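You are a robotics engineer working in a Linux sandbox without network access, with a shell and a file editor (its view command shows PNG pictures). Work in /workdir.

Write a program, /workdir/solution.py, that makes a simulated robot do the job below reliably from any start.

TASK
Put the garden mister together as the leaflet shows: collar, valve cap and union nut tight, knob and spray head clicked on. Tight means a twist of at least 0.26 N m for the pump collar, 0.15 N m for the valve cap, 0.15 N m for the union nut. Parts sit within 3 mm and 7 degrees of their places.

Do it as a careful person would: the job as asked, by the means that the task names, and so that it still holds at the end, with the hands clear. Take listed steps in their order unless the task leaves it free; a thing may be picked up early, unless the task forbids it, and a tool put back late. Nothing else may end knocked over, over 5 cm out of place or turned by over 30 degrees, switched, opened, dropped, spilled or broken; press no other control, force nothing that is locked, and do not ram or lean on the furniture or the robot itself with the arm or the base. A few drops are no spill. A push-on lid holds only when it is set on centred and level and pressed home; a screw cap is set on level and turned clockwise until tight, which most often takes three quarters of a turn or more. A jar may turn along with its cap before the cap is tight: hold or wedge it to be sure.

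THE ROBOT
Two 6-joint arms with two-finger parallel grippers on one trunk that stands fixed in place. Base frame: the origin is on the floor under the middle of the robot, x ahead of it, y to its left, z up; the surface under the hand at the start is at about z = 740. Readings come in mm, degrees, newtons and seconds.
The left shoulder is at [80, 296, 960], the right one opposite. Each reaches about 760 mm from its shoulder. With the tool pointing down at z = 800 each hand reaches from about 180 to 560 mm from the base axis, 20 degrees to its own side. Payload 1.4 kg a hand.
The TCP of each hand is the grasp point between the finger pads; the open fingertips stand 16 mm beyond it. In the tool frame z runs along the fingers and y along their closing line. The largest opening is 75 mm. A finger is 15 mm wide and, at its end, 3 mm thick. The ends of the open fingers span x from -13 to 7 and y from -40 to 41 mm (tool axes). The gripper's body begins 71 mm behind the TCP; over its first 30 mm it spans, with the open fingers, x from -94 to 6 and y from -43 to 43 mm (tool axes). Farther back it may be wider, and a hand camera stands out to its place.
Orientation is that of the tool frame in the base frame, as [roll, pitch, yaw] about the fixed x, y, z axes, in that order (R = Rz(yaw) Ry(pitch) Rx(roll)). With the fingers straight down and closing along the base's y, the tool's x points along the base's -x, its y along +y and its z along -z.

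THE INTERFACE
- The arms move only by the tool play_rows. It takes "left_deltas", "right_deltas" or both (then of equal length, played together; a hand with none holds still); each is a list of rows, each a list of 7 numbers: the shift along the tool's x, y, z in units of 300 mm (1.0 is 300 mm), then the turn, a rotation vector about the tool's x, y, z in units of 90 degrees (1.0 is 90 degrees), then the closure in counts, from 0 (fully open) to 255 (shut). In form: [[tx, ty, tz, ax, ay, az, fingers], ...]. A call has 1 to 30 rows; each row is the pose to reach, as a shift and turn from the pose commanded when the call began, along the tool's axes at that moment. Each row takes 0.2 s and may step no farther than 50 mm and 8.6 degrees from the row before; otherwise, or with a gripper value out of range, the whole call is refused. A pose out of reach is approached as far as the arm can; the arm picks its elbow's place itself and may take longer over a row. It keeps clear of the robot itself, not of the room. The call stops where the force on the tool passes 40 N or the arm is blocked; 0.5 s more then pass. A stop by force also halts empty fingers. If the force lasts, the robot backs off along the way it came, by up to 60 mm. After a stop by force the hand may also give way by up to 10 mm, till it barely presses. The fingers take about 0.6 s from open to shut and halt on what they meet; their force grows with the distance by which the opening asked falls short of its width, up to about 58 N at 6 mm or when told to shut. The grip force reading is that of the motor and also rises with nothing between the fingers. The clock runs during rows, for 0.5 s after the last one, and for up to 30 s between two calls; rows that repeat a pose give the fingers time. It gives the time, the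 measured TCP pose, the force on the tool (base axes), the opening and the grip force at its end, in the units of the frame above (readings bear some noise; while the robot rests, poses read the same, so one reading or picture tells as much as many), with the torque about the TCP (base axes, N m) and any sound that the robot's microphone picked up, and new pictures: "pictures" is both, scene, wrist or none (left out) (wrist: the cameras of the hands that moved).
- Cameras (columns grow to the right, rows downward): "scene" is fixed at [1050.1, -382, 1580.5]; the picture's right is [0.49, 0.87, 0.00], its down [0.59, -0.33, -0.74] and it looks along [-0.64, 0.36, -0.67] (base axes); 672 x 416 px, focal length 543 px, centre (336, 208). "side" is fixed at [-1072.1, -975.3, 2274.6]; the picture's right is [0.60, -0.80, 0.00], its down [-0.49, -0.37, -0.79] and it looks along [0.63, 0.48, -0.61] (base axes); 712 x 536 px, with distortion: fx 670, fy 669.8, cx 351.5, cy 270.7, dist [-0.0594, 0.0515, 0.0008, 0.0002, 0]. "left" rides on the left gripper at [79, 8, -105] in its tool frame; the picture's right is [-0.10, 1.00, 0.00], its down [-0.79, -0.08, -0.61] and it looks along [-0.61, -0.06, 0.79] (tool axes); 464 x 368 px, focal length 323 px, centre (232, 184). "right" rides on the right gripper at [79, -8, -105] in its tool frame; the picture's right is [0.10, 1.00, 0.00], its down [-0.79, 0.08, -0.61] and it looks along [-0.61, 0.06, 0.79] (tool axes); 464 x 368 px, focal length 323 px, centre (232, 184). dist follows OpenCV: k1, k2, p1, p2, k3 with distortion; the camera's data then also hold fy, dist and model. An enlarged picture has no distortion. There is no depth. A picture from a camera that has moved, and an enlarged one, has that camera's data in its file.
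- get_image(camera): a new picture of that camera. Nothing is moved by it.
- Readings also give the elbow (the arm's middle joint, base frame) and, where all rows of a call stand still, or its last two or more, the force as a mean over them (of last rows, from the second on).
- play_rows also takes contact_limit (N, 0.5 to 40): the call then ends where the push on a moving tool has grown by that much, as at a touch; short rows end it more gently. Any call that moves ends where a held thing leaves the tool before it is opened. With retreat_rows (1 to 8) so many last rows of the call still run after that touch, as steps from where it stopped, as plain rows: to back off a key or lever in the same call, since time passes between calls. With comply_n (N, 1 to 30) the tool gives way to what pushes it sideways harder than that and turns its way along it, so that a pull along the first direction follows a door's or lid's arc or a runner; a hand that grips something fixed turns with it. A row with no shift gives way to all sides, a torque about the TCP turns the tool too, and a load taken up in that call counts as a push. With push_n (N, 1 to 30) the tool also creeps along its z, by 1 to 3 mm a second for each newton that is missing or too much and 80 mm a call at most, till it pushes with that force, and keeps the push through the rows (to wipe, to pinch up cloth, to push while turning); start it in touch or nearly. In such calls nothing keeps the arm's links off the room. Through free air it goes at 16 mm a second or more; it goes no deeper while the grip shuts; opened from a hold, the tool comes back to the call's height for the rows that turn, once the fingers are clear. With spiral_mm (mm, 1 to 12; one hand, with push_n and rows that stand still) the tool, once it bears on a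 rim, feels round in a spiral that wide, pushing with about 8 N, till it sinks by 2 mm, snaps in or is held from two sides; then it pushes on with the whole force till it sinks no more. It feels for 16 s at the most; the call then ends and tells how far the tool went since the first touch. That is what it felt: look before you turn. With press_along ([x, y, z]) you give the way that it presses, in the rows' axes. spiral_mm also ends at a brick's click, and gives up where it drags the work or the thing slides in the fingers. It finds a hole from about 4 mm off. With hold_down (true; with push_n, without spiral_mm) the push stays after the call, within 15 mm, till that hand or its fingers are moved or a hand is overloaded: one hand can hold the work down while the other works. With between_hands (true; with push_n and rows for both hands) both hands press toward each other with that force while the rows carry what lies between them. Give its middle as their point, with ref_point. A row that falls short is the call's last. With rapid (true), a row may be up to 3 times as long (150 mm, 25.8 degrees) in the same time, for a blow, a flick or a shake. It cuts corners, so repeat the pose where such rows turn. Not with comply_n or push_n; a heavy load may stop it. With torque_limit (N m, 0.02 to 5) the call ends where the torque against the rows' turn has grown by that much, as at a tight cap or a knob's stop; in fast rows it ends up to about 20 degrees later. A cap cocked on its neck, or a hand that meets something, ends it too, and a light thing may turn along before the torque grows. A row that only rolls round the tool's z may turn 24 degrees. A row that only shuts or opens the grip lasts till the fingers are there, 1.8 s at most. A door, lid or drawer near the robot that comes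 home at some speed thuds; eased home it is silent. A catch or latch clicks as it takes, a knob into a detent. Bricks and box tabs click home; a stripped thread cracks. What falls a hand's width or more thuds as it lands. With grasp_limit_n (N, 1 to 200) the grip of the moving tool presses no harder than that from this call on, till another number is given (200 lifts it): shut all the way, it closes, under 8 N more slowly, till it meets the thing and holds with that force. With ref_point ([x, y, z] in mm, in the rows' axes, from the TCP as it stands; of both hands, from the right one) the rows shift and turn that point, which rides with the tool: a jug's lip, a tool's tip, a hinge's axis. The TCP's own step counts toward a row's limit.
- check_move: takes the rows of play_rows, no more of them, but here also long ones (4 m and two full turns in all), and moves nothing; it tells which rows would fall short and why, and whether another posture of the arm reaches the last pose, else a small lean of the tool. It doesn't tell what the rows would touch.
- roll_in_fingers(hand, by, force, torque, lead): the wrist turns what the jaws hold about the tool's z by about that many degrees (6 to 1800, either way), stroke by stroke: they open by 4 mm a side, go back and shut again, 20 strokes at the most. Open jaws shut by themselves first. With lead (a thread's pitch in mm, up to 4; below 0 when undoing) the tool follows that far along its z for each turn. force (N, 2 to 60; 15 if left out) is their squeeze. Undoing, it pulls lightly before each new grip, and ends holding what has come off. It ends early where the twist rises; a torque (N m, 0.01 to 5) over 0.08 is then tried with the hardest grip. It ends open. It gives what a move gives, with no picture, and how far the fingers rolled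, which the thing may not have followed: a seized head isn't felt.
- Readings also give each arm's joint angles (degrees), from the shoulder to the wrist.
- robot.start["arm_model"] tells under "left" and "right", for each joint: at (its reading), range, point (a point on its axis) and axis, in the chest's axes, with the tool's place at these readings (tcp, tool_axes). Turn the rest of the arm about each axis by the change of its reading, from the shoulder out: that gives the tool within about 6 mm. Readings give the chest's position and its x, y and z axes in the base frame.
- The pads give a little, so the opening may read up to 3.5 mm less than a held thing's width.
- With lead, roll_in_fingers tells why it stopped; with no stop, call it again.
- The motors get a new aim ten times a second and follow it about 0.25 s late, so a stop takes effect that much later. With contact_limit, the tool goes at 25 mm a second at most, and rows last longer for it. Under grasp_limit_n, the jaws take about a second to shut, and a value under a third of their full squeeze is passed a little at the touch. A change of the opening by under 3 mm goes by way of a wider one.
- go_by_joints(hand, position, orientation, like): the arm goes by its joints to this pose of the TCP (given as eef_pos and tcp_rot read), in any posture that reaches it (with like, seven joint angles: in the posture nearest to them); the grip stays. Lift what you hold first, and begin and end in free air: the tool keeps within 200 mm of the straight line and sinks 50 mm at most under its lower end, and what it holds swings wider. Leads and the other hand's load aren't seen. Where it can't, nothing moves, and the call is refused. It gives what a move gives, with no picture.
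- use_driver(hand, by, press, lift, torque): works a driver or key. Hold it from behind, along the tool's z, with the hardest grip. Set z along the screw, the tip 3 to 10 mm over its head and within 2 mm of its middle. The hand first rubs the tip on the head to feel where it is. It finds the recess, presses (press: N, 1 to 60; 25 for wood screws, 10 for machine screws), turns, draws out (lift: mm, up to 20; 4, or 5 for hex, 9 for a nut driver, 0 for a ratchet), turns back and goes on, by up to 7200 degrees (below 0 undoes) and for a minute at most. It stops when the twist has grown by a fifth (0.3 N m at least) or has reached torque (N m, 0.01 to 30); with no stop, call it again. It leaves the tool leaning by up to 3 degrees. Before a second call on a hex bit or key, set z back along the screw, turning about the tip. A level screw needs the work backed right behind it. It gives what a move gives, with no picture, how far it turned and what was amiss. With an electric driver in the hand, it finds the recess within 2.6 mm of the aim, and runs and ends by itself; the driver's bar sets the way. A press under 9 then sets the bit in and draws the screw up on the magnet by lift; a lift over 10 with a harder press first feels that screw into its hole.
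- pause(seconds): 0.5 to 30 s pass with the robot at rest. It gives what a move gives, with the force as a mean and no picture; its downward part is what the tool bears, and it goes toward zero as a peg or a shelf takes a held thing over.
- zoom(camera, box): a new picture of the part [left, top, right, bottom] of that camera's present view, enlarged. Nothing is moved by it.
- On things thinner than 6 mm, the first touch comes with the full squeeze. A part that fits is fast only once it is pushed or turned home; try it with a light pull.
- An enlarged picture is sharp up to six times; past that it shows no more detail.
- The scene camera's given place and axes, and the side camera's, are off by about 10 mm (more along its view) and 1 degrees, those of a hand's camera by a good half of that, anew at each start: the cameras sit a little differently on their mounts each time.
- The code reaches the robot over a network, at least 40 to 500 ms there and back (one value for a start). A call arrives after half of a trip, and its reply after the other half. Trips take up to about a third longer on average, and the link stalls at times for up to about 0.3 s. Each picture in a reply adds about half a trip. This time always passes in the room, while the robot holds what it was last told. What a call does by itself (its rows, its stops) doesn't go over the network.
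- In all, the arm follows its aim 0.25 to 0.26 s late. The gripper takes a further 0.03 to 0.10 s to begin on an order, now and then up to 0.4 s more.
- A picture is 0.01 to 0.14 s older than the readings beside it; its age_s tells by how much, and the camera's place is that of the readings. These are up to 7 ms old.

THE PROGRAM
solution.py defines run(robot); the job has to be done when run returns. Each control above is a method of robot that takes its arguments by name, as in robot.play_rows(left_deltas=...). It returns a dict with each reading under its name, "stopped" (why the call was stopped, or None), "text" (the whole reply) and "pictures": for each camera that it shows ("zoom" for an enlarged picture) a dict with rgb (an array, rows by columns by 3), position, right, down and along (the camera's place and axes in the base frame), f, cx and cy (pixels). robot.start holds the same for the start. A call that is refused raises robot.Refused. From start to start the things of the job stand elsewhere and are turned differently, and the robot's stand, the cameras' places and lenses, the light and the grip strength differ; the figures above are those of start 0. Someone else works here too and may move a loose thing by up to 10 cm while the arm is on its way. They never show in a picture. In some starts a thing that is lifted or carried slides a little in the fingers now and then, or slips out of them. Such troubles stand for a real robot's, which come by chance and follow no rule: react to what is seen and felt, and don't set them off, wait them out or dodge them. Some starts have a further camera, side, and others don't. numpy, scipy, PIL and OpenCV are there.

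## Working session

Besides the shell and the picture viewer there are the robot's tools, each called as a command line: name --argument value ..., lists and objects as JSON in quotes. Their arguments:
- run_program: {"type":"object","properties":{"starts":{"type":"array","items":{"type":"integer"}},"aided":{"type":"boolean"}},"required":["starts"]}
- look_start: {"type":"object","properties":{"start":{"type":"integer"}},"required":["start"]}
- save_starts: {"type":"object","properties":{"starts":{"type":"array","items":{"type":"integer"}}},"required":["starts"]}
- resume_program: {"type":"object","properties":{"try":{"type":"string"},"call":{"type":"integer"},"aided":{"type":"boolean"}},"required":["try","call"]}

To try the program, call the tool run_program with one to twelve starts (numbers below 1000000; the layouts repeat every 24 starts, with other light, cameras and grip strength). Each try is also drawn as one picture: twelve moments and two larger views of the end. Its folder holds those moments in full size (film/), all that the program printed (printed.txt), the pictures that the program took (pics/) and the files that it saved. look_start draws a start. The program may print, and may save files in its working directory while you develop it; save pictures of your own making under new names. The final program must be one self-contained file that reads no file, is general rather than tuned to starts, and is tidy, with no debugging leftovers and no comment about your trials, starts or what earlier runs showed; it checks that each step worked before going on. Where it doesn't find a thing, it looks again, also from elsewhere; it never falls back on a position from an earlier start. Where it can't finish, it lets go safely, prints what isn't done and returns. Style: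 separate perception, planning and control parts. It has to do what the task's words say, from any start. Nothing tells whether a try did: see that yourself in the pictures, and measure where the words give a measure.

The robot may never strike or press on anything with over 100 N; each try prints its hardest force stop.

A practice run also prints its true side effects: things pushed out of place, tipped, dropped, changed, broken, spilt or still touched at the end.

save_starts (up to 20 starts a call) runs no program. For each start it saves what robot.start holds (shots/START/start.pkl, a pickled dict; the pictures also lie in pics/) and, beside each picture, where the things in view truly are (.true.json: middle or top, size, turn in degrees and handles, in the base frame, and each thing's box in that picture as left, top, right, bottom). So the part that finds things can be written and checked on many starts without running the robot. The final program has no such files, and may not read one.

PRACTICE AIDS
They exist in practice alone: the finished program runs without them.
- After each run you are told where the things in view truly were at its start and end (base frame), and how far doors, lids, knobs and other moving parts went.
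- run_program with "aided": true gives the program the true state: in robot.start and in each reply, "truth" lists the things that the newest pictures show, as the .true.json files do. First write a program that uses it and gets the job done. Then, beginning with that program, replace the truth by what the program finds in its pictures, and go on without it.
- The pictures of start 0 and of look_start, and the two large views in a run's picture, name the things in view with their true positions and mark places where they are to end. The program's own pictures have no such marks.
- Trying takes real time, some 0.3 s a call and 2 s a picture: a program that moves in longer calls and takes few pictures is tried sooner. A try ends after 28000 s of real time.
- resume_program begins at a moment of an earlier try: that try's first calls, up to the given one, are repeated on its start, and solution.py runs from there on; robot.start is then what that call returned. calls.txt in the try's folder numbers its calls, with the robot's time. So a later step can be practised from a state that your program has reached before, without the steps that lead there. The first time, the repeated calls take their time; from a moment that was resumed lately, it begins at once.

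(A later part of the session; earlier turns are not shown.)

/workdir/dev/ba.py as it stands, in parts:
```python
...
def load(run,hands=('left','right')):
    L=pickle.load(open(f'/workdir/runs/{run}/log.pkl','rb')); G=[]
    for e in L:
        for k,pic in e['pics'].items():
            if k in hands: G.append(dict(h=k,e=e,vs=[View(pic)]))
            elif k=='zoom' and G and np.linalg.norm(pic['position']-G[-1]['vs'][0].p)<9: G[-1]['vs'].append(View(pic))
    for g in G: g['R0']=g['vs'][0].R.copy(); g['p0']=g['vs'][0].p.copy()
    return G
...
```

```bash
cd /workdir && cat build.sh && ls -R src dev && cat src/a_geometry.py src/c_arm.py
```

```text
#!/bin/bash
# usage: build.sh [dev files appended]
cd /workdir; cat src/*.py > lib.py; cat lib.py "$@" > solution.py; python3 -m py_compile solution.py
dev:
ba.py
ba2.py
base.py
e1.py
e2.py
e3.py
e4.py
e5.py
fing.py
fit.py
kfit.py
shapefit.py
shapes0.py
t.py

src:
a_geometry.py
c_arm.py
"""Assembles the garden mister with two arms and their hand cameras.

Lengths are in mm and angles in radians unless a name says otherwise. A pose is a 4 x 4 matrix.
The file runs from models (parts, arms) over perception and planning to control and the job itself.
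"""
from dataclasses import dataclass, field

import cv2
import numpy as np
from scipy.spatial import ConvexHull
from scipy.spatial.transform import Rotation

# ======================================================================================
# Geometry
# ======================================================================================

DEG = np.pi / 180
UP = np.array([0.0, 0.0, 1.0])
HANDS = ("left", "right")
TABLE_Z = 740.0
TRAY_Z = 744.0


class Trouble(Exception):
    """A step did not work out."""


def unit(v):
    return v / np.linalg.norm(v, axis=-1, keepdims=True)


def wrap(angle):
    return (angle + np.pi) % (2 * np.pi) - np.pi


def bearing(v):
    return np.arctan2(v[..., 1], v[..., 0])


def heading(angle):
    return np.stack([np.cos(angle), np.sin(angle), np.zeros_like(angle)], -1)


def rotation(vector):
    return Rotation.from_rotvec(vector).as_matrix()


def rotation_vector(matrix):
    return Rotation.from_matrix(matrix).as_rotvec()


def about(axis, angle):
    """Rotation matrices about coordinate axis 0, 1 or 2, for any array of angles."""
    angle = np.asarray(angle, float)
    i, j = (axis + 1) % 3, (axis + 2) % 3
    out = np.zeros(angle.shape + (3, 3))
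    out[..., axis, axis] = 1
    out[..., i, i] = out[..., j, j] = np.cos(angle)
    out[..., j, i] = np.sin(angle)
    out[..., i, j] = -np.sin(angle)
    return out


def pose(position=(0, 0, 0), rot=np.eye(3)):
    position = np.asarray(position, float)
    out = np.zeros(np.broadcast_shapes(position.shape[:-1], rot.shape[:-2]) + (4, 4))
    out[..., :3, :3], out[..., :3, 3], out[..., 3, 3] = rot, position, 1
    return out


def invert(T):
    return np.linalg.inv(T)


def apply(T, points):
    """Points (..., n, 3) or one point (3,), carried by the pose or poses T."""
    points = np.asarray(points, float)
    if points.ndim == 1:
        return T[..., :3, :3] @ points + T[..., :3, 3]
    return points @ np.swapaxes(T[..., :3, :3], -1, -2) + T[..., None, :3, 3]


def shifted(T, shift):
    return pose(shift) @ T


def turned(T, vector, centre):
    """T turned by a rotation vector about a point, both in the base frame."""
    R = rotation(vector)
    return pose(centre - R @ centre, R) @ T


def blend(A, B, fractions):
    """Poses on the straight way from A to B."""
    t = np.asarray(fractions, float)[:, None]
    turn = rotation_vector(A[:3, :3].T @ B[:3, :3])
    return pose(A[:3, 3] + t * (B[:3, 3] - A[:3, 3]), A[:3, :3] @ rotation(t * turn))


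def distance(A, B):
    """Shift and turn between two poses."""
    return np.linalg.norm(A[:3, 3] - B[:3, 3]), np.linalg.norm(rotation_vector(A[:3, :3].T @ B[:3, :3]))


def lean(axis):
    """The rotation vector that tips the vertical onto an axis."""
    return np.cross(UP, axis)


def hand_rotation(yaw, tilt):
    """Tool axes with the camera's side facing away from `yaw` and the fingers tilted towards it."""
    return about(2, yaw) @ about(1, -np.asarray(tilt, float)) @ np.diag([-1.0, 1.0, -1.0])


# ======================================================================================
# Model of the arms and hands
# ======================================================================================

SHOULDER_OFFSET, UPPER_ARM, FOREARM, WRIST_LINK = 20.0, 264.0, 252.24, 74.0
ELBOW_STRAIGHT = 13.8 * DEG
WRIST_IN_TOOL = np.array([-44.02, 0.0, -166.25])
JOINT_LOW = np.array([-100, -70, 26, -86, -75, -114]) * DEG
JOINT_HIGH = np.array([100, 112, 168, 86, 75, 114]) * DEG
FULL_OPENING = 75.0

# Edges of a finger that its own camera sees against the background, as (x, distance from the pad, z).
FINGER_EDGES = ([(6.5, 2.7, 16), (6.5, 6.9, -7.5)], [(6.5, 0, 16), (-3.5, 0, 16), (-22, 0, -2), (-40, 0, -17)])
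# Convex pieces of a finger, in the same terms.
FINGER_PIECES = (
    [(7, 0, 16.3), (7, 3, 16.3), (-4, 0, 16.3), (-4, 3, 16.3), (7, 0, -8), (7, 7.3, -8), (-29, 0, -8), (-29, 7.3, -8)],
    [(7, 0, -8), (7, 7.3, -8), (-29, 0, -8), (-29, 7.3, -8), (7, 0, -46), (7, 26, -46), (-50, 0, -23),
     (-50, 15, -23), (-50, 0, -46), (-50, 26, -46)],
    [(-50, 0, -23), (-50, 15, -23), (-94, 0, -33), (-94, 20, -33), (-50, 0, -46), (-50, 26, -46), (-94, 0, -46),
     (-94, 26, -46)],
    [(x, y, z) for x in (-94, 7) for y in (0, 26) for z in (-46, -62)],
)
# Boxes of the rest of the hand: rails, motor and wrist, camera stalk.
HAND_BOXES = (((-94, 7), (-46, 46), (-92, -48)), ((-94, -10), (-34, 34), (-250, -92)), ((-10, 80), (-14, 14), (-128, -112)))
CAMERA_HOUSING = [(x, y, z) for x in (-16, 16) for y in (-16, 16) for z in (-32, 1)]


def arm_base(hand):
    return np.array([60.0, 300.0 if hand == "left" else -300.0, 960.0])


def forward(hand, q):
    """Tool poses for joint angles (..., 6)."""
    swing, q2, q3, q4, q5, q6 = np.moveaxis(q, -1, 0)
    upper = np.pi / 2 - q2
    fore = upper - q3 + ELBOW_STRAIGHT
    pitch = np.pi - q2 - q3 - q4
    out = SHOULDER_OFFSET + UPPER_ARM * np.cos(upper) + FOREARM * np.cos(fore) + WRIST_LINK * np.sin(pitch)
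    up = UPPER_ARM * np.sin(upper) + FOREARM * np.sin(fore) - WRIST_LINK * np.cos(pitch)
    wrist = arm_base(hand) + np.stack([out * np.cos(swing), out * np.sin(swing), up], -1)
    R = about(2, swing) @ about(1, -pitch) @ about(0, q5) @ hand_rotation(q6, 0)
    return pose(wrist - R @ WRIST_IN_TOOL, R)


def inverse(hand, T):
    """Joint angles for tool poses. Out of reach, the elbow comes out straight."""
    wrist = apply(T, WRIST_IN_TOOL) - arm_base(hand)
    swing = bearing(wrist)
    R = about(2, -swing) @ T[..., :3, :3]
    pitch = np.arctan2(R[..., 0, 2], -R[..., 2, 2])
    q5 = np.arcsin(np.clip(R[..., 1, 2], -1, 1))
    rest = about(0, -q5) @ about(1, pitch) @ R
    q6 = np.arctan2(-rest[..., 1, 0], -rest[..., 0, 0])
    out = np.hypot(wrist[..., 0], wrist[..., 1]) - SHOULDER_OFFSET - WRIST_LINK * np.sin(pitch)
    up = wrist[..., 2] + WRIST_LINK * np.cos(pitch)
    bend = np.arccos(np.clip((out ** 2 + up ** 2 - UPPER_ARM ** 2 - FOREARM ** 2) / (2 * UPPER_ARM * FOREARM), -1, 1))
    upper = np.arctan2(up, out) + np.arctan2(FOREARM * np.sin(bend), UPPER_ARM + FOREARM * np.cos(bend))
    q2, q3 = np.pi / 2 - upper, bend + ELBOW_STRAIGHT
    return np.stack([swing, q2, q3, wrap(np.pi - q2 - q3 - pitch), q5, q6], -1)


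def nominal_mount(hand):
    """The hand camera (right, down, along) in the tool frame."""
    s = 1.0 if hand == "left" else -1.0
    axes = np.array([[-0.098 * s, 0.9952, 0], [-0.7871, -0.0774 * s, -0.612], [-0.6091, -0.06 * s, 0.7908]]).T
    return pose([79.4, 8 * s, -105], Rotation.from_matrix(axes).as_matrix())


def finger_points(points, side, opening):
    points = np.array(points, float)
    points[:, 1] = side * (points[:, 1] + opening / 2)
    return points


def hand_pieces(hand, opening):
    """Corner points of the convex pieces of a hand, in the tool frame, fingers first."""
    pieces = [finger_points(p, side, opening) for p in FINGER_PIECES for side in (-1, 1)]
    pieces += [np.array([(x, y, z) for x in xs for y in ys for z in zs], float) for xs, ys, zs in HAND_BOXES]
    return pieces + [apply(nominal_mount(hand), CAMERA_HOUSING)]


class ArmModel:
    """Turns the pose that the motors read into the true one, and back.

    The errors are: six joint zeros, a shift of the base, the seat of the hand (shift, turn) and three sags.
    """

    ERROR_SPREAD = np.r_[np.array([1, 1.2, 1.2, 4, 2, 1.5]) * DEG, 18, 8, 6, [1.5] * 3, [0.4 * DEG] * 3, [0.5 * DEG] * 3]

    def __init__(self, hand):
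        self.hand = hand
        self.errors = np.zeros(len(self.ERROR_SPREAD))
        self.mount = nominal_mount(hand)

    @staticmethod
    def _joint_errors(q, errors):
        fore = np.sin(q[..., 1] + q[..., 2] - ELBOW_STRAIGHT)
        loads = np.stack([np.sin(q[..., 1]) + 0.7 * fore - 1, fore - 1, np.sin(q[..., 1:4].sum(-1))], -1)
        return errors[:6] + (errors[15:] * loads) @ np.eye(6)[1:4]

    @staticmethod
    def _seat(errors):
        return pose(errors[9:12], rotation(errors[12:15]))

    def tool(self, q, errors=None):
        """The true tool pose at read joint angles."""
        e = self.errors if errors is None else errors
        return pose(e[6:9]) @ forward(self.hand, q + self._joint_errors(q, e)) @ self._seat(e)

    def joints(self, T):
        """The joint angles to be read when the tool is truly at T."""
        e = self.errors
        true = inverse(self.hand, pose(-e[6:9]) @ T @ invert(self._seat(e)))
        return true - self._joint_errors(true - e[:6], e)

    def slack(self, T):
        """How far the joints stay from their limits at tool poses T; below zero where out of reach."""
        q = self.joints(T)
        miss = np.linalg.norm(self.tool(q)[..., :3, 3] - T[..., :3, 3], axis=-1)
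        return np.where(miss < 0.5, np.minimum(q - JOINT_LOW, JOINT_HIGH - q).min(-1), -1.0)
```

```bash
cd /workdir && cat dev/shapes0.py dev/fit.py dev/e5.py dev/base.py
```

```text
import numpy as np
S={
'valve pin':[(0,0),(5.2,0),(6.35,1.2),(6.35,7.2),(5.8,7.8),(2.9,7.8),(2.9,37),(1.9,38),(0,38)],
'valve spring':[(4.1,0),(5.85,0),(5.85,20),(4.1,20),(4.1,0)],
'valve cap':[(11,0),(14.1,0),(14.1,19.8),(13.2,21),(3.5,21),(3.5,18),(11,18),(11,0)],
'union nut':[(11,0),(14.2,0),(14.2,23.8),(13.3,25),(5,25),(5,22),(11,22),(11,0)],
'pump collar':[(25,0),(29.1,0),(29.1,28.2),(27.7,30),(11.5,30),(11.5,27),(25,27),(25,0)],
'neck seal':[(18.2,0),(25,0),(25,8.6),(18.2,8.6),(18.2,0)],
'pump barrel':[(0,0),(16,0),(17.8,1.8),(17.8,92.5),(25,92.5),(25,99.4),(24.4,100),(16.6,100),(15.1,98.5),(15.1,5),(0,5)],
'pump plunger':[(0,0),(13.5,0),(14.7,1.2),(14.7,4.5),(14.7,8.5),(14.7,12.3),(14,13),(6,13),(6,133.5),(4.5,135),(0,135)],
'guide bush':[(6.4,0),(13,0),(14.6,1.5),(14.6,8),(19.5,8),(19.5,10.9),(10.7,10.9),(10.7,23),(9.8,24),(6.4,24),(6.4,0)],
'pump knob':[(6.5,0),(11,0),(11,17.5),(20,17.5),(20,26.2),(16.6,30),(0,30)],
'dip tube':[(0,0),(2.5,0),(3.75,1.2),(3.75,109),(9.4,109),(9.4,116.4),(8.8,117),(5.4,117),(4.2,115.8),(4.2,110),(0,110)],
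'riser pipe':[(0,0),(2.7,0),(3.7,1),(3.7,6),(9.4,6),(9.4,9),(4.5,9),(4.5,72.7),(3.3,74),(0,74)],
'spray head':[(5,0),(11,0),(11,27),(8,30),(0,30)],
'neck':[(24.5,120),(24.5,140.8),(23.3,142),(19.9,142),(18.4,140.5),(18.4,110)],
'valve':[(10.5,120),(10.5,137.2),(9.7,138),(7.95,138),(6.75,136.8),(6.75,125)],
'outlet':[(10.5,120),(10.5,137.2),(9.7,138),(5.45,138),(4.25,136.8),(4.25,125)],
}
S={k:np.array(v,float) for k,v in S.items()}
import numpy as np, cv2
from base import *
def unit(v): return v/np.linalg.norm(v,axis=-1,keepdims=True)
class View:
    def __init__(s,pic,R=None,p=None):
        s.rgb=np.asarray(pic['rgb']); s.f=pic['f']; s.c=np.array([pic['cx'],pic['cy']])-0.5
        M=np.c_[pic['right'],pic['down'],pic['along']]; u,_,v=np.linalg.svd(M)
        s.R=u@v if R is None else R; s.p=np.array(pic['position'],float) if p is None else p
        s.img=cv2.GaussianBlur(np.log(s.rgb.astype(np.float32)+25),(0,0),0.7)
        s.size=np.array(s.rgb.shape[1::-1])
    def project(s,P):
        q=(P-s.p)@s.R; return s.c+s.f*q[...,:2]/q[...,2:]
    def ray(s,uv):
        d=(np.asarray(uv,float)-s.c)/s.f; return unit(np.concatenate([d,np.ones(d.shape[:-1]+(1,))],-1)@s.R.T)
    def jac(s,P):
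        q=(P-s.p)@s.R; return s.f/q[:,2,None,None]*(s.R.T[None,:2]-(q[:,:2]/q[:,2:])[:,:,None]*s.R.T[None,2:])
    def sample(s,uv):
        uv=uv.astype(np.float32); return cv2.remap(s.img,uv[...,0],uv[...,1],cv2.INTER_LINEAR,borderMode=cv2.BORDER_REPLICATE)
def hidden(prof,C,P,eps=0.25):
    """local frame: does the solid cut the segment from P to camera C"""
    D=unit(C-P); a=prof[:-1]; b=prof[1:]; dz=b[:,1]-a[:,1]; flat=np.abs(dz)<1e-6
    out=np.zeros(len(P),bool)
    with np.errstate(all='ignore'):
        t=(a[flat,1]-P[:,2:])/D[:,2:]; r=np.hypot(P[:,:1]+t*D[:,:1],P[:,1:2]+t*D[:,1:2])
        out|=((t>eps)&((r-a[flat,0])*(r-b[flat,0])<0)).any(1)
        a=a[~flat];b=b[~flat];k=(b[:,0]-a[:,0])/dz[~flat]
        r0=a[:,0]+k*(P[:,2:]-a[:,1]); kd=k*D[:,2:]
        A=D[:,:1]**2+D[:,1:2]**2-kd**2; B=P[:,:1]*D[:,:1]+P[:,1:2]*D[:,1:2]-r0*kd; Cc=P[:,:1]**2+P[:,1:2]**2-r0**2
        sq=np.sqrt(B*B-A*Cc); deep=sq/np.abs(A)>eps
        for sg in(-1,1):
            t=(-B+sg*sq)/A; z=P[:,2:]+t*D[:,2:]
            out|=(deep&(t>eps)&((z-a[:,1])*(z-b[:,1])<=0)).any(1)
    return out
def outline(prof,C,step,skip=()):
    """edge samples (points, tangents, index a, index b, blend, angle) in the local frame"""
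    I=[];
    for i,(r,z) in enumerate(prof[:-1] if np.allclose(prof[0],prof[-1]) else prof):
        if r<0.5 or i in skip: continue
        n=int(np.clip(2*np.pi*r/step,12,90)); ph=(np.arange(n)+.5)*2*np.pi/n
        I.append(np.c_[np.full(n,i),np.full(n,i),np.zeros(n),ph])
    rc=np.hypot(C[0],C[1]); pc=np.arctan2(C[1],C[0])
    for i in range(len(prof)-1):
        (r0,z0),(r1,z1)=prof[i],prof[i+1]
        if z1-z0<2.4 or min(r0,r1)<.5: continue
        c=(r0-(r1-r0)*(z0-C[2])/(z1-z0))/max(rc,1e-6)
        if abs(c)>=1: continue
        n=int(np.clip((z1-z0)/step,1,45)); t=(np.arange(n)+.5)/n
        for sg in(-1,1): I.append(np.c_[np.full(n,i),np.full(n,i+1),t,np.full(n,pc+sg*np.arccos(c))])
    I=np.concatenate(I); P,T=place(prof,I); ok=~hidden(prof,C,P)
    return I[ok]
def place(prof,I):
    a=prof[I[:,0].astype(int)];b=prof[I[:,1].astype(int)]; rz=a+(b-a)*I[:,2:3]; c,s=np.cos(I[:,3]),np.sin(I[:,3])
    P=np.c_[rz[:,0]*c,rz[:,0]*s,rz[:,1]]; d=b-a
    T=np.where((I[:,0]==I[:,1])[:,None],np.c_[-s,c,0*c],np.c_[d[:,0]*c,d[:,0]*s,d[:,1]])
    return P,unit(T)
def normals(v,P,T):
    t=unit(np.einsum('nij,nj->ni',v.jac(P),T)); return v.project(P),np.c_[-t[:,1],t[:,0]]
def edges(v,uv,n,rng,K=4):
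    """K strongest edges along each normal: offsets, strengths"""
    s=np.arange(-int(rng)-2,int(rng)+3.); t=np.c_[n[:,1],-n[:,0]]
    pr=sum(v.sample(uv[:,None]+s[None,:,None]*n[:,None]+k*t[:,None]) for k in(-1.5,0,1.5))/3
    g=np.linalg.norm(pr[:,2:]-pr[:,:-2],axis=-1)/2
    l,m,r=g[:,:-2],g[:,1:-1],g[:,2:]; pk=(m>l)&(m>=r)
    off=s[2:-2]+np.where(pk,0.5*(l-r)/np.minimum(l-2*m+r,-1e-9),0); st=np.where(pk,m,0)
    i=np.argsort(-st,1)[:,:K]; return np.take_along_axis(off,i,1),np.take_along_axis(st,i,1)
def sat(g,g0=0.05): return g*g/(g*g+g0*g0)
def inside(v,uv,m=3): return ((uv>m)&(uv<v.size-1-m)).all(-1)
def draw(v,uvs,k=2,col=(0,255,0),im=None):
    if im is None: im=cv2.resize((255*(v.rgb/255.)**0.7).astype(np.uint8),None,fx=k,fy=k,interpolation=cv2.INTER_CUBIC)
    for u in uvs: cv2.circle(im,tuple(int(x) for x in np.round((u+.5)*k-.5)),1 if k>1 else 0,col,-1)
    return im
def gridsearch(v,uv,n,rng,scales=(1.,),ctr=None):
    gx=cv2.Sobel(v.img,cv2.CV_32F,1,0,ksize=3)/8; gy=cv2.Sobel(v.img,cv2.CV_32F,0,1,ksize=3)/8
    G=[cv2.GaussianBlur(cv2.dilate(sat(np.linalg.norm(gx*np.cos(a)+gy*np.sin(a),axis=-1))*(1-.8*sat(np.linalg.norm(-gx*np.sin(a)+gy*np.cos(a),axis=-1),0.08)),np.ones((3,3))),(0,0),1.0) for a in np.arange(8)*np.pi/8]
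    pad=rng+400; G=[np.pad(g,pad) for g in G]; b=np.round(np.arctan2(n[:,1],n[:,0])/(np.pi/8)).astype(int)%8
    ctr=uv.mean(0); best=None
    for sc in scales:
        acc=np.zeros((2*rng+1,2*rng+1),np.float32)
        for (x,y),k in zip(np.round(ctr+(uv-ctr)*sc).astype(int)+pad,b):
            w=G[k][y-rng:y+rng+1,x-rng:x+rng+1]
            if w.shape==acc.shape: acc+=w
        y,x=np.unravel_index(acc.argmax(),acc.shape)
        if best is None or acc.max()>best[0]: best=(acc.max(),np.array([x-rng,y-rng]),sc)
    return best[0]/len(uv),best[1],best[2]
import pickle
def run(robot):
    last=robot.start; log=[]
    def read(h): return pose(last[h+'_eef_pos'],Rotation.from_euler('xyz',last[h+'_tcp_rot'],degrees=True).as_matrix())
    def move(goal,grip,**kw):
        nonlocal last
        T0={h:read(h) for h in goal}; q0={h:inverse(h,T0[h]) for h in goal}; q1={h:inverse(h,goal[h]) for h in goal}
        n=int(np.ceil(max(max(np.abs(q1[h]-q0[h]).max()/(4.5*DEG),distance(T0[h],goal[h])[1]/(6*DEG),1) for h in goal)))
        rows={}
        for h in goal:
            Ts=invert(T0[h])@forward(h,q0[h]+np.minimum(1,np.arange(1,n+3)/n)[:,None]*(q1[h]-q0[h]))
            rows[h+'_deltas']=np.c_[Ts[:,:3,3]/300,rotation_vector(Ts[:,:3,:3])/(np.pi/2),np.full(n+2,grip)].tolist()
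        last=robot.play_rows(**rows,**kw)
        if last['stopped'] or 'reach' in last['text']: print([l for l in last['text'].split('\n') if 'reach' in l],last['stopped'])
        return last
    def P(h,az,r,z,tilt,dy=0):
        s=1 if h=='left' else -1; p=arm_base(h)+r*heading(np.array(s*az*DEG)); p[2]=z
        return pose(p,hand_rotation(s*(az+dy)*DEG,tilt*DEG))
    move({h:shifted(read(h),[0,0,max(0,980-read(h)[2,3])]) for h in HANDS},0)
    def rec(r,hands):
        for h in hands:
            log.append(dict(h=h,state={k:v for k,v in r.items() if k not in('pictures','text')},pic=r['pictures'][h]))
    views=[(25,230,1010,0,0),(20,400,1010,10,0),(-15,400,1010,10,5),(-15,210,1010,0,0),(-42,260,1010,0,10)]
    for k,v in enumerate(views):
        r=move({h:P(h,*v) for h in HANDS},0 if k in(0,3) else 255,pictures='wrist'); rec(r,HANDS)
        if k in(0,3):
            for h in HANDS: log.append(dict(h=h,fingers=True,state=log[-1]['state'],pic=robot.zoom(camera=h,box=[110,100,354,293])['pictures']['zoom']))
    for h in HANDS:
        r=move({h:P(h,-35,450,1030,15,15)},255,pictures='wrist'); rec(r,[h]); move({h:P(h,*views[3])},255)
    pickle.dump(dict(log=log,truth=robot.start['truth']),open('log.pkl','wb'))
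import numpy as np, pickle, os, time
from scipy.spatial.transform import Rotation as Rot
def rotvec(v): return Rot.from_rotvec(v).as_matrix()
def logrot(R): return Rot.from_matrix(R).as_rotvec()
def rpy(a): return Rot.from_euler('xyz',a,degrees=True).as_matrix()
def Rz(d): return rotvec([0,0,np.radians(d)])
def Ry(d): return rotvec([0,np.radians(d),0])
def Rx(d): return rotvec([np.radians(d),0,0])
DOWN=np.diag([-1.,1,-1])
def ori(yaw,pitch=0): return Rz(yaw)@Ry(-pitch)@DOWN
class Bot:
    def __init__(s,robot):
        s.r=robot; s.last=robot.start; s.log=[]; s.grip={'left':0,'right':0}
        s.cmd={h:s.pose(h) for h in s.grip}
    def pose(s,h): return np.array(s.last[h+'_eef_pos']),rpy(s.last[h+'_tcp_rot'])
    def rec(s,tag,r):
        if 'left_eef_pos' in r: s.last=r
        s.log.append(dict(tag=tag,cmd=dict(s.cmd),state={k:v for k,v in s.last.items() if k not in('pictures','text')},reply={k:v for k,v in r.items() if k!='pictures'},pics=r.get('pictures',{})))
        return r
    def path(s,h,poses,grip=None,tag='',**kw):
        if grip is not None: s.grip[h]=grip
        for i in range(0,len(poses),30):
            p0,R0=s.cmd[h]
            rows=[[*(R0.T@(p-p0)/300),*(logrot(R0.T@R)/(np.pi/2)),s.grip[h]] for p,R in poses[i:i+30]]
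            r=s.r.play_rows(**{h+'_deltas':[[float(x) for x in w] for w in rows]},**kw)
            s.cmd[h]=poses[i:i+30][-1]
            s.rec(tag,r)
            if r['stopped'] or 'out of reach' in r['text']: print(tag,'STOP',r['stopped'],[l for l in r['text'].split('\n') if 'reach' in l])
        return r
    def line(s,h,p,R,step=30,hold=1):
        p0,R0=s.cmd[h]; p=np.array(p,float); w=logrot(R0.T@R)
        n=max(1,int(np.ceil(max(np.linalg.norm(p-p0)/step,np.degrees(np.linalg.norm(w))/6))))
        return [(p0+(p-p0)*t,R0@rotvec(w*t)) for t in [min(1,(i+1)/n) for i in range(n+hold)]]
    def go(s,h,p,R,step=30,hold=1,**kw): return s.path(h,s.line(h,p,R,step,hold),**kw)
    def zoom(s,cam,box,tag=''): return s.rec(tag,s.r.zoom(camera=cam,box=[float(b) for b in box]))
    def image(s,cam,tag=''): return s.rec(tag,s.r.get_image(camera=cam))
    def save(s): pickle.dump(s.log,open('log.pkl','wb'))
def proj(c,P):
    d=np.asarray(P,float)-c['position']
    z=d@c['along']; return np.stack([c['cx']+c['f']*(d@c['right'])/z,c['cy']+c['f']*(d@c['down'])/z],-1)
class Kin:
    """nominal: J1 at (60,+-300), shoulder z 960"""
    def __init__(s,h):
        s.h=h; s.base=np.array([60,300 if h=='left' else -300,960.])
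        s.sg=-1 if h=='left' else 1
    L1=264.;L2=252.24;L3=74.;TW=np.array([-44.02,0,-166.25])
    def ik(s,p,R):
        w=np.asarray(p)+R@s.TW-s.base
        a=np.arctan2(w[1],w[0]); Rl=Rz(-np.degrees(a))@R
        z=Rl[:,2]; pitch=np.arctan2(z[0],-z[2]); q5=np.arcsin(np.clip(z[1],-1,1))
        d=np.array([np.sin(pitch),0,-np.cos(pitch)])
        r=np.hypot(w[0],w[1])-20-s.L3*d[0]; hh=w[2]-s.L3*d[2]
        D=np.hypot(r,hh)
        c=(s.L1**2+s.L2**2-D*D)/(2*s.L1*s.L2)
        if abs(c)>1: return None
        inner=np.arccos(c); e1=np.arctan2(hh,r)+np.arccos((s.L1**2+D*D-s.L2**2)/(2*s.L1*D))
        e2=e1-(np.pi-inner)
        q2=90-np.degrees(e1); q3=180-np.degrees(inner)+13.8; q4=np.degrees(e2-pitch)+90-13.8
        x0=-np.array([np.cos(pitch),0,np.sin(pitch)])
        q6=np.degrees(np.arctan2(np.cross(x0,Rl[:,0])@(-z),x0@Rl[:,0]))
        return np.array([np.degrees(a),q2,q3,q4,np.degrees(q5),q6])
def feasible(q,m=3):
    return q is not None and -88+m<q[1]<118-m and 22<q[2]<175-m and abs(q[3])<88-m and abs(q[4])<88-m and abs(q[5])<118-m
def camT(h):
    s=1 if h=='left' else -1
    Rc=np.array([[-.1*s,.995,0],[-.787,-.079*s,-.612],[-.609,-.061*s,.791]]).T
    return np.array([79,8*s,-105.]),Rc
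def viewpose(h,X,yaw,pitch,dist,px=(0,-90)):
    c,Rc=camT(h); R=ori(yaw,pitch); d=Rc@np.array([px[0]/323,px[1]/323,1]); d/=np.linalg.norm(d)
    return np.asarray(X)-R@(c+d*dist),R
def plog(*a): print(*a,file=open('log.txt','a'))
```

```bash
cd /workdir && cat > tmp/sv.py <<'E'
import pickle,sys,numpy as np,cv2
s=sys.argv[1]
d=pickle.load(open(f'runs/009_start{s}/log.pkl','rb'))
L=[e for e in d['log'] if not e.get('fingers')]
ims=[np.asarray(e['pic']['rgb']) for h in('left','right') for e in L if e['h']==h]
rows=[np.hstack(ims[i:i+4]) for i in range(0,12,4)]
cv2.imwrite('tmp/v.png',np.vstack(rows)[...,::-1])
for t in d['truth']: print(t['name'],t['centre'],t.get('yaw'))
E
python3 tmp/sv.py 1; cat dev/fing.py | head -60
```

```text
garden mister tank [585.0, -3.0, 811.0] -78.0
neck seal [373.0, 171.0, 744.0] -173.0
pump barrel [426.0, 275.0, 794.0] -87.0
pump plunger [396.0, 104.0, 808.0] 147.0
guide bush [612.0, 498.0, 752.0] -20.0
valve pin [433.0, -66.0, 759.0] -114.0
valve spring [445.0, -171.0, 754.0] 118.0
dip tube [635.0, -220.0, 802.0] -90.0
riser pipe [451.0, 122.0, 777.0] -14.0
pump collar [407.0, 435.0, 759.0] -46.0
pump knob [490.0, 190.0, 755.0] -111.0
valve cap [379.0, 13.0, 751.0] 139.0
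union nut [528.0, -482.0, 753.0] -30.0
spray head [803.0, -273.0, 755.0] -150.0
parts tray [535.0, -290.0, 757.0] -90.0
parts tray [535.0, 340.0, 746.0] -90.0
from fit import *
L=pickle.load(open('/workdir/runs/008_start0/log.pkl','rb'))
for h,sl in (('right',slice(4,8)),):
    Z=[e for e in L if e['tag'].startswith('g') and 'zoom' in e['pics']][sl]
    e=Z[0]; Rt=rpy(e['state'][h+'_tcp_rot']); v=View(e['pics']['zoom']); print('mount',Rt.T@(v.p-e['state'][h+'_eef_pos']),'\n',(Rt.T@v.R).T.round(4))
    Rm=Rt.T@v.R; pm=Rt.T@(v.p-e['state'][h+'_eef_pos'])
    curves=[]
    for e in Z[:3]:
        v=View(e['pics']['zoom'],Rm,pm); w=e['state'][h+'_width']; g=v.rgb.astype(np.float32).mean(2)
        # planes through camera containing tool y; param by angle a in xz, scan along y
        A=np.radians(np.arange(24,53,.25)); Y=np.arange(-.42,.42,.0005)
        D=np.stack(np.broadcast_arrays(-np.sin(A)[:,None],Y[None],np.cos(A)[:,None]),-1); uv=v.project(pm+D).astype(np.float32)
        im=cv2.remap(g,uv[...,0],uv[...,1],cv2.INTER_LINEAR,borderValue=float('nan')); out=np.full((len(A),4),np.nan)
        for i,row in enumerate(im):
            d=row<75; t=np.flatnonzero(np.diff(d.astype(int))); runs=[(a,b) for a,b in zip(t[:-1],t[1:]) if d[a+1]]
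            for s,k in((-1,0),(1,2)):
                c=(s*(w/2+2)-pm[1])/135; r=[x for x in runs if Y[x[0]]-.04<c<Y[x[1]]+.04]
                if r:
                    a,b=max(r,key=lambda x:x[1]-x[0]); ys=[]
                    for j in (a,b):
                        gr=np.abs(np.diff(row[max(0,j-8):j+10])); ys.append(Y[max(0,j-8)]+.0005*((gr**2*(np.arange(len(gr))+.5)).sum()/(gr**2).sum()))
                    out[i,k:k+2]=ys
        curves.append((w,out)); print(w)
    for i in range(0,len(A),4):
        s=''
        for name,(l,r) in (('in',(1,2)),('out',(0,3))):
            M=[];y=[]
            for w,o in curves:
                for sg,k in((-1,l),(1,r)):
                    if np.isfinite(o[i,k]): M.append([o[i,k],1,-sg]); y.append(sg*w/2)
            if len(M)>=4:
                x,res,_,_=np.linalg.lstsq(np.array(M),np.array(y),rcond=None); s+=f' | {name} n{len(M)} x={pm[0]-x[0]*np.sin(A[i]):.1f} z={pm[2]+x[0]*np.cos(A[i]):.1f} t={x[2]:.2f} camy={x[1]:.1f} r={np.abs(np.array(M)@x-y).max():.2f}'
        if s: print(round(np.degrees(A[i]),1),s)
```

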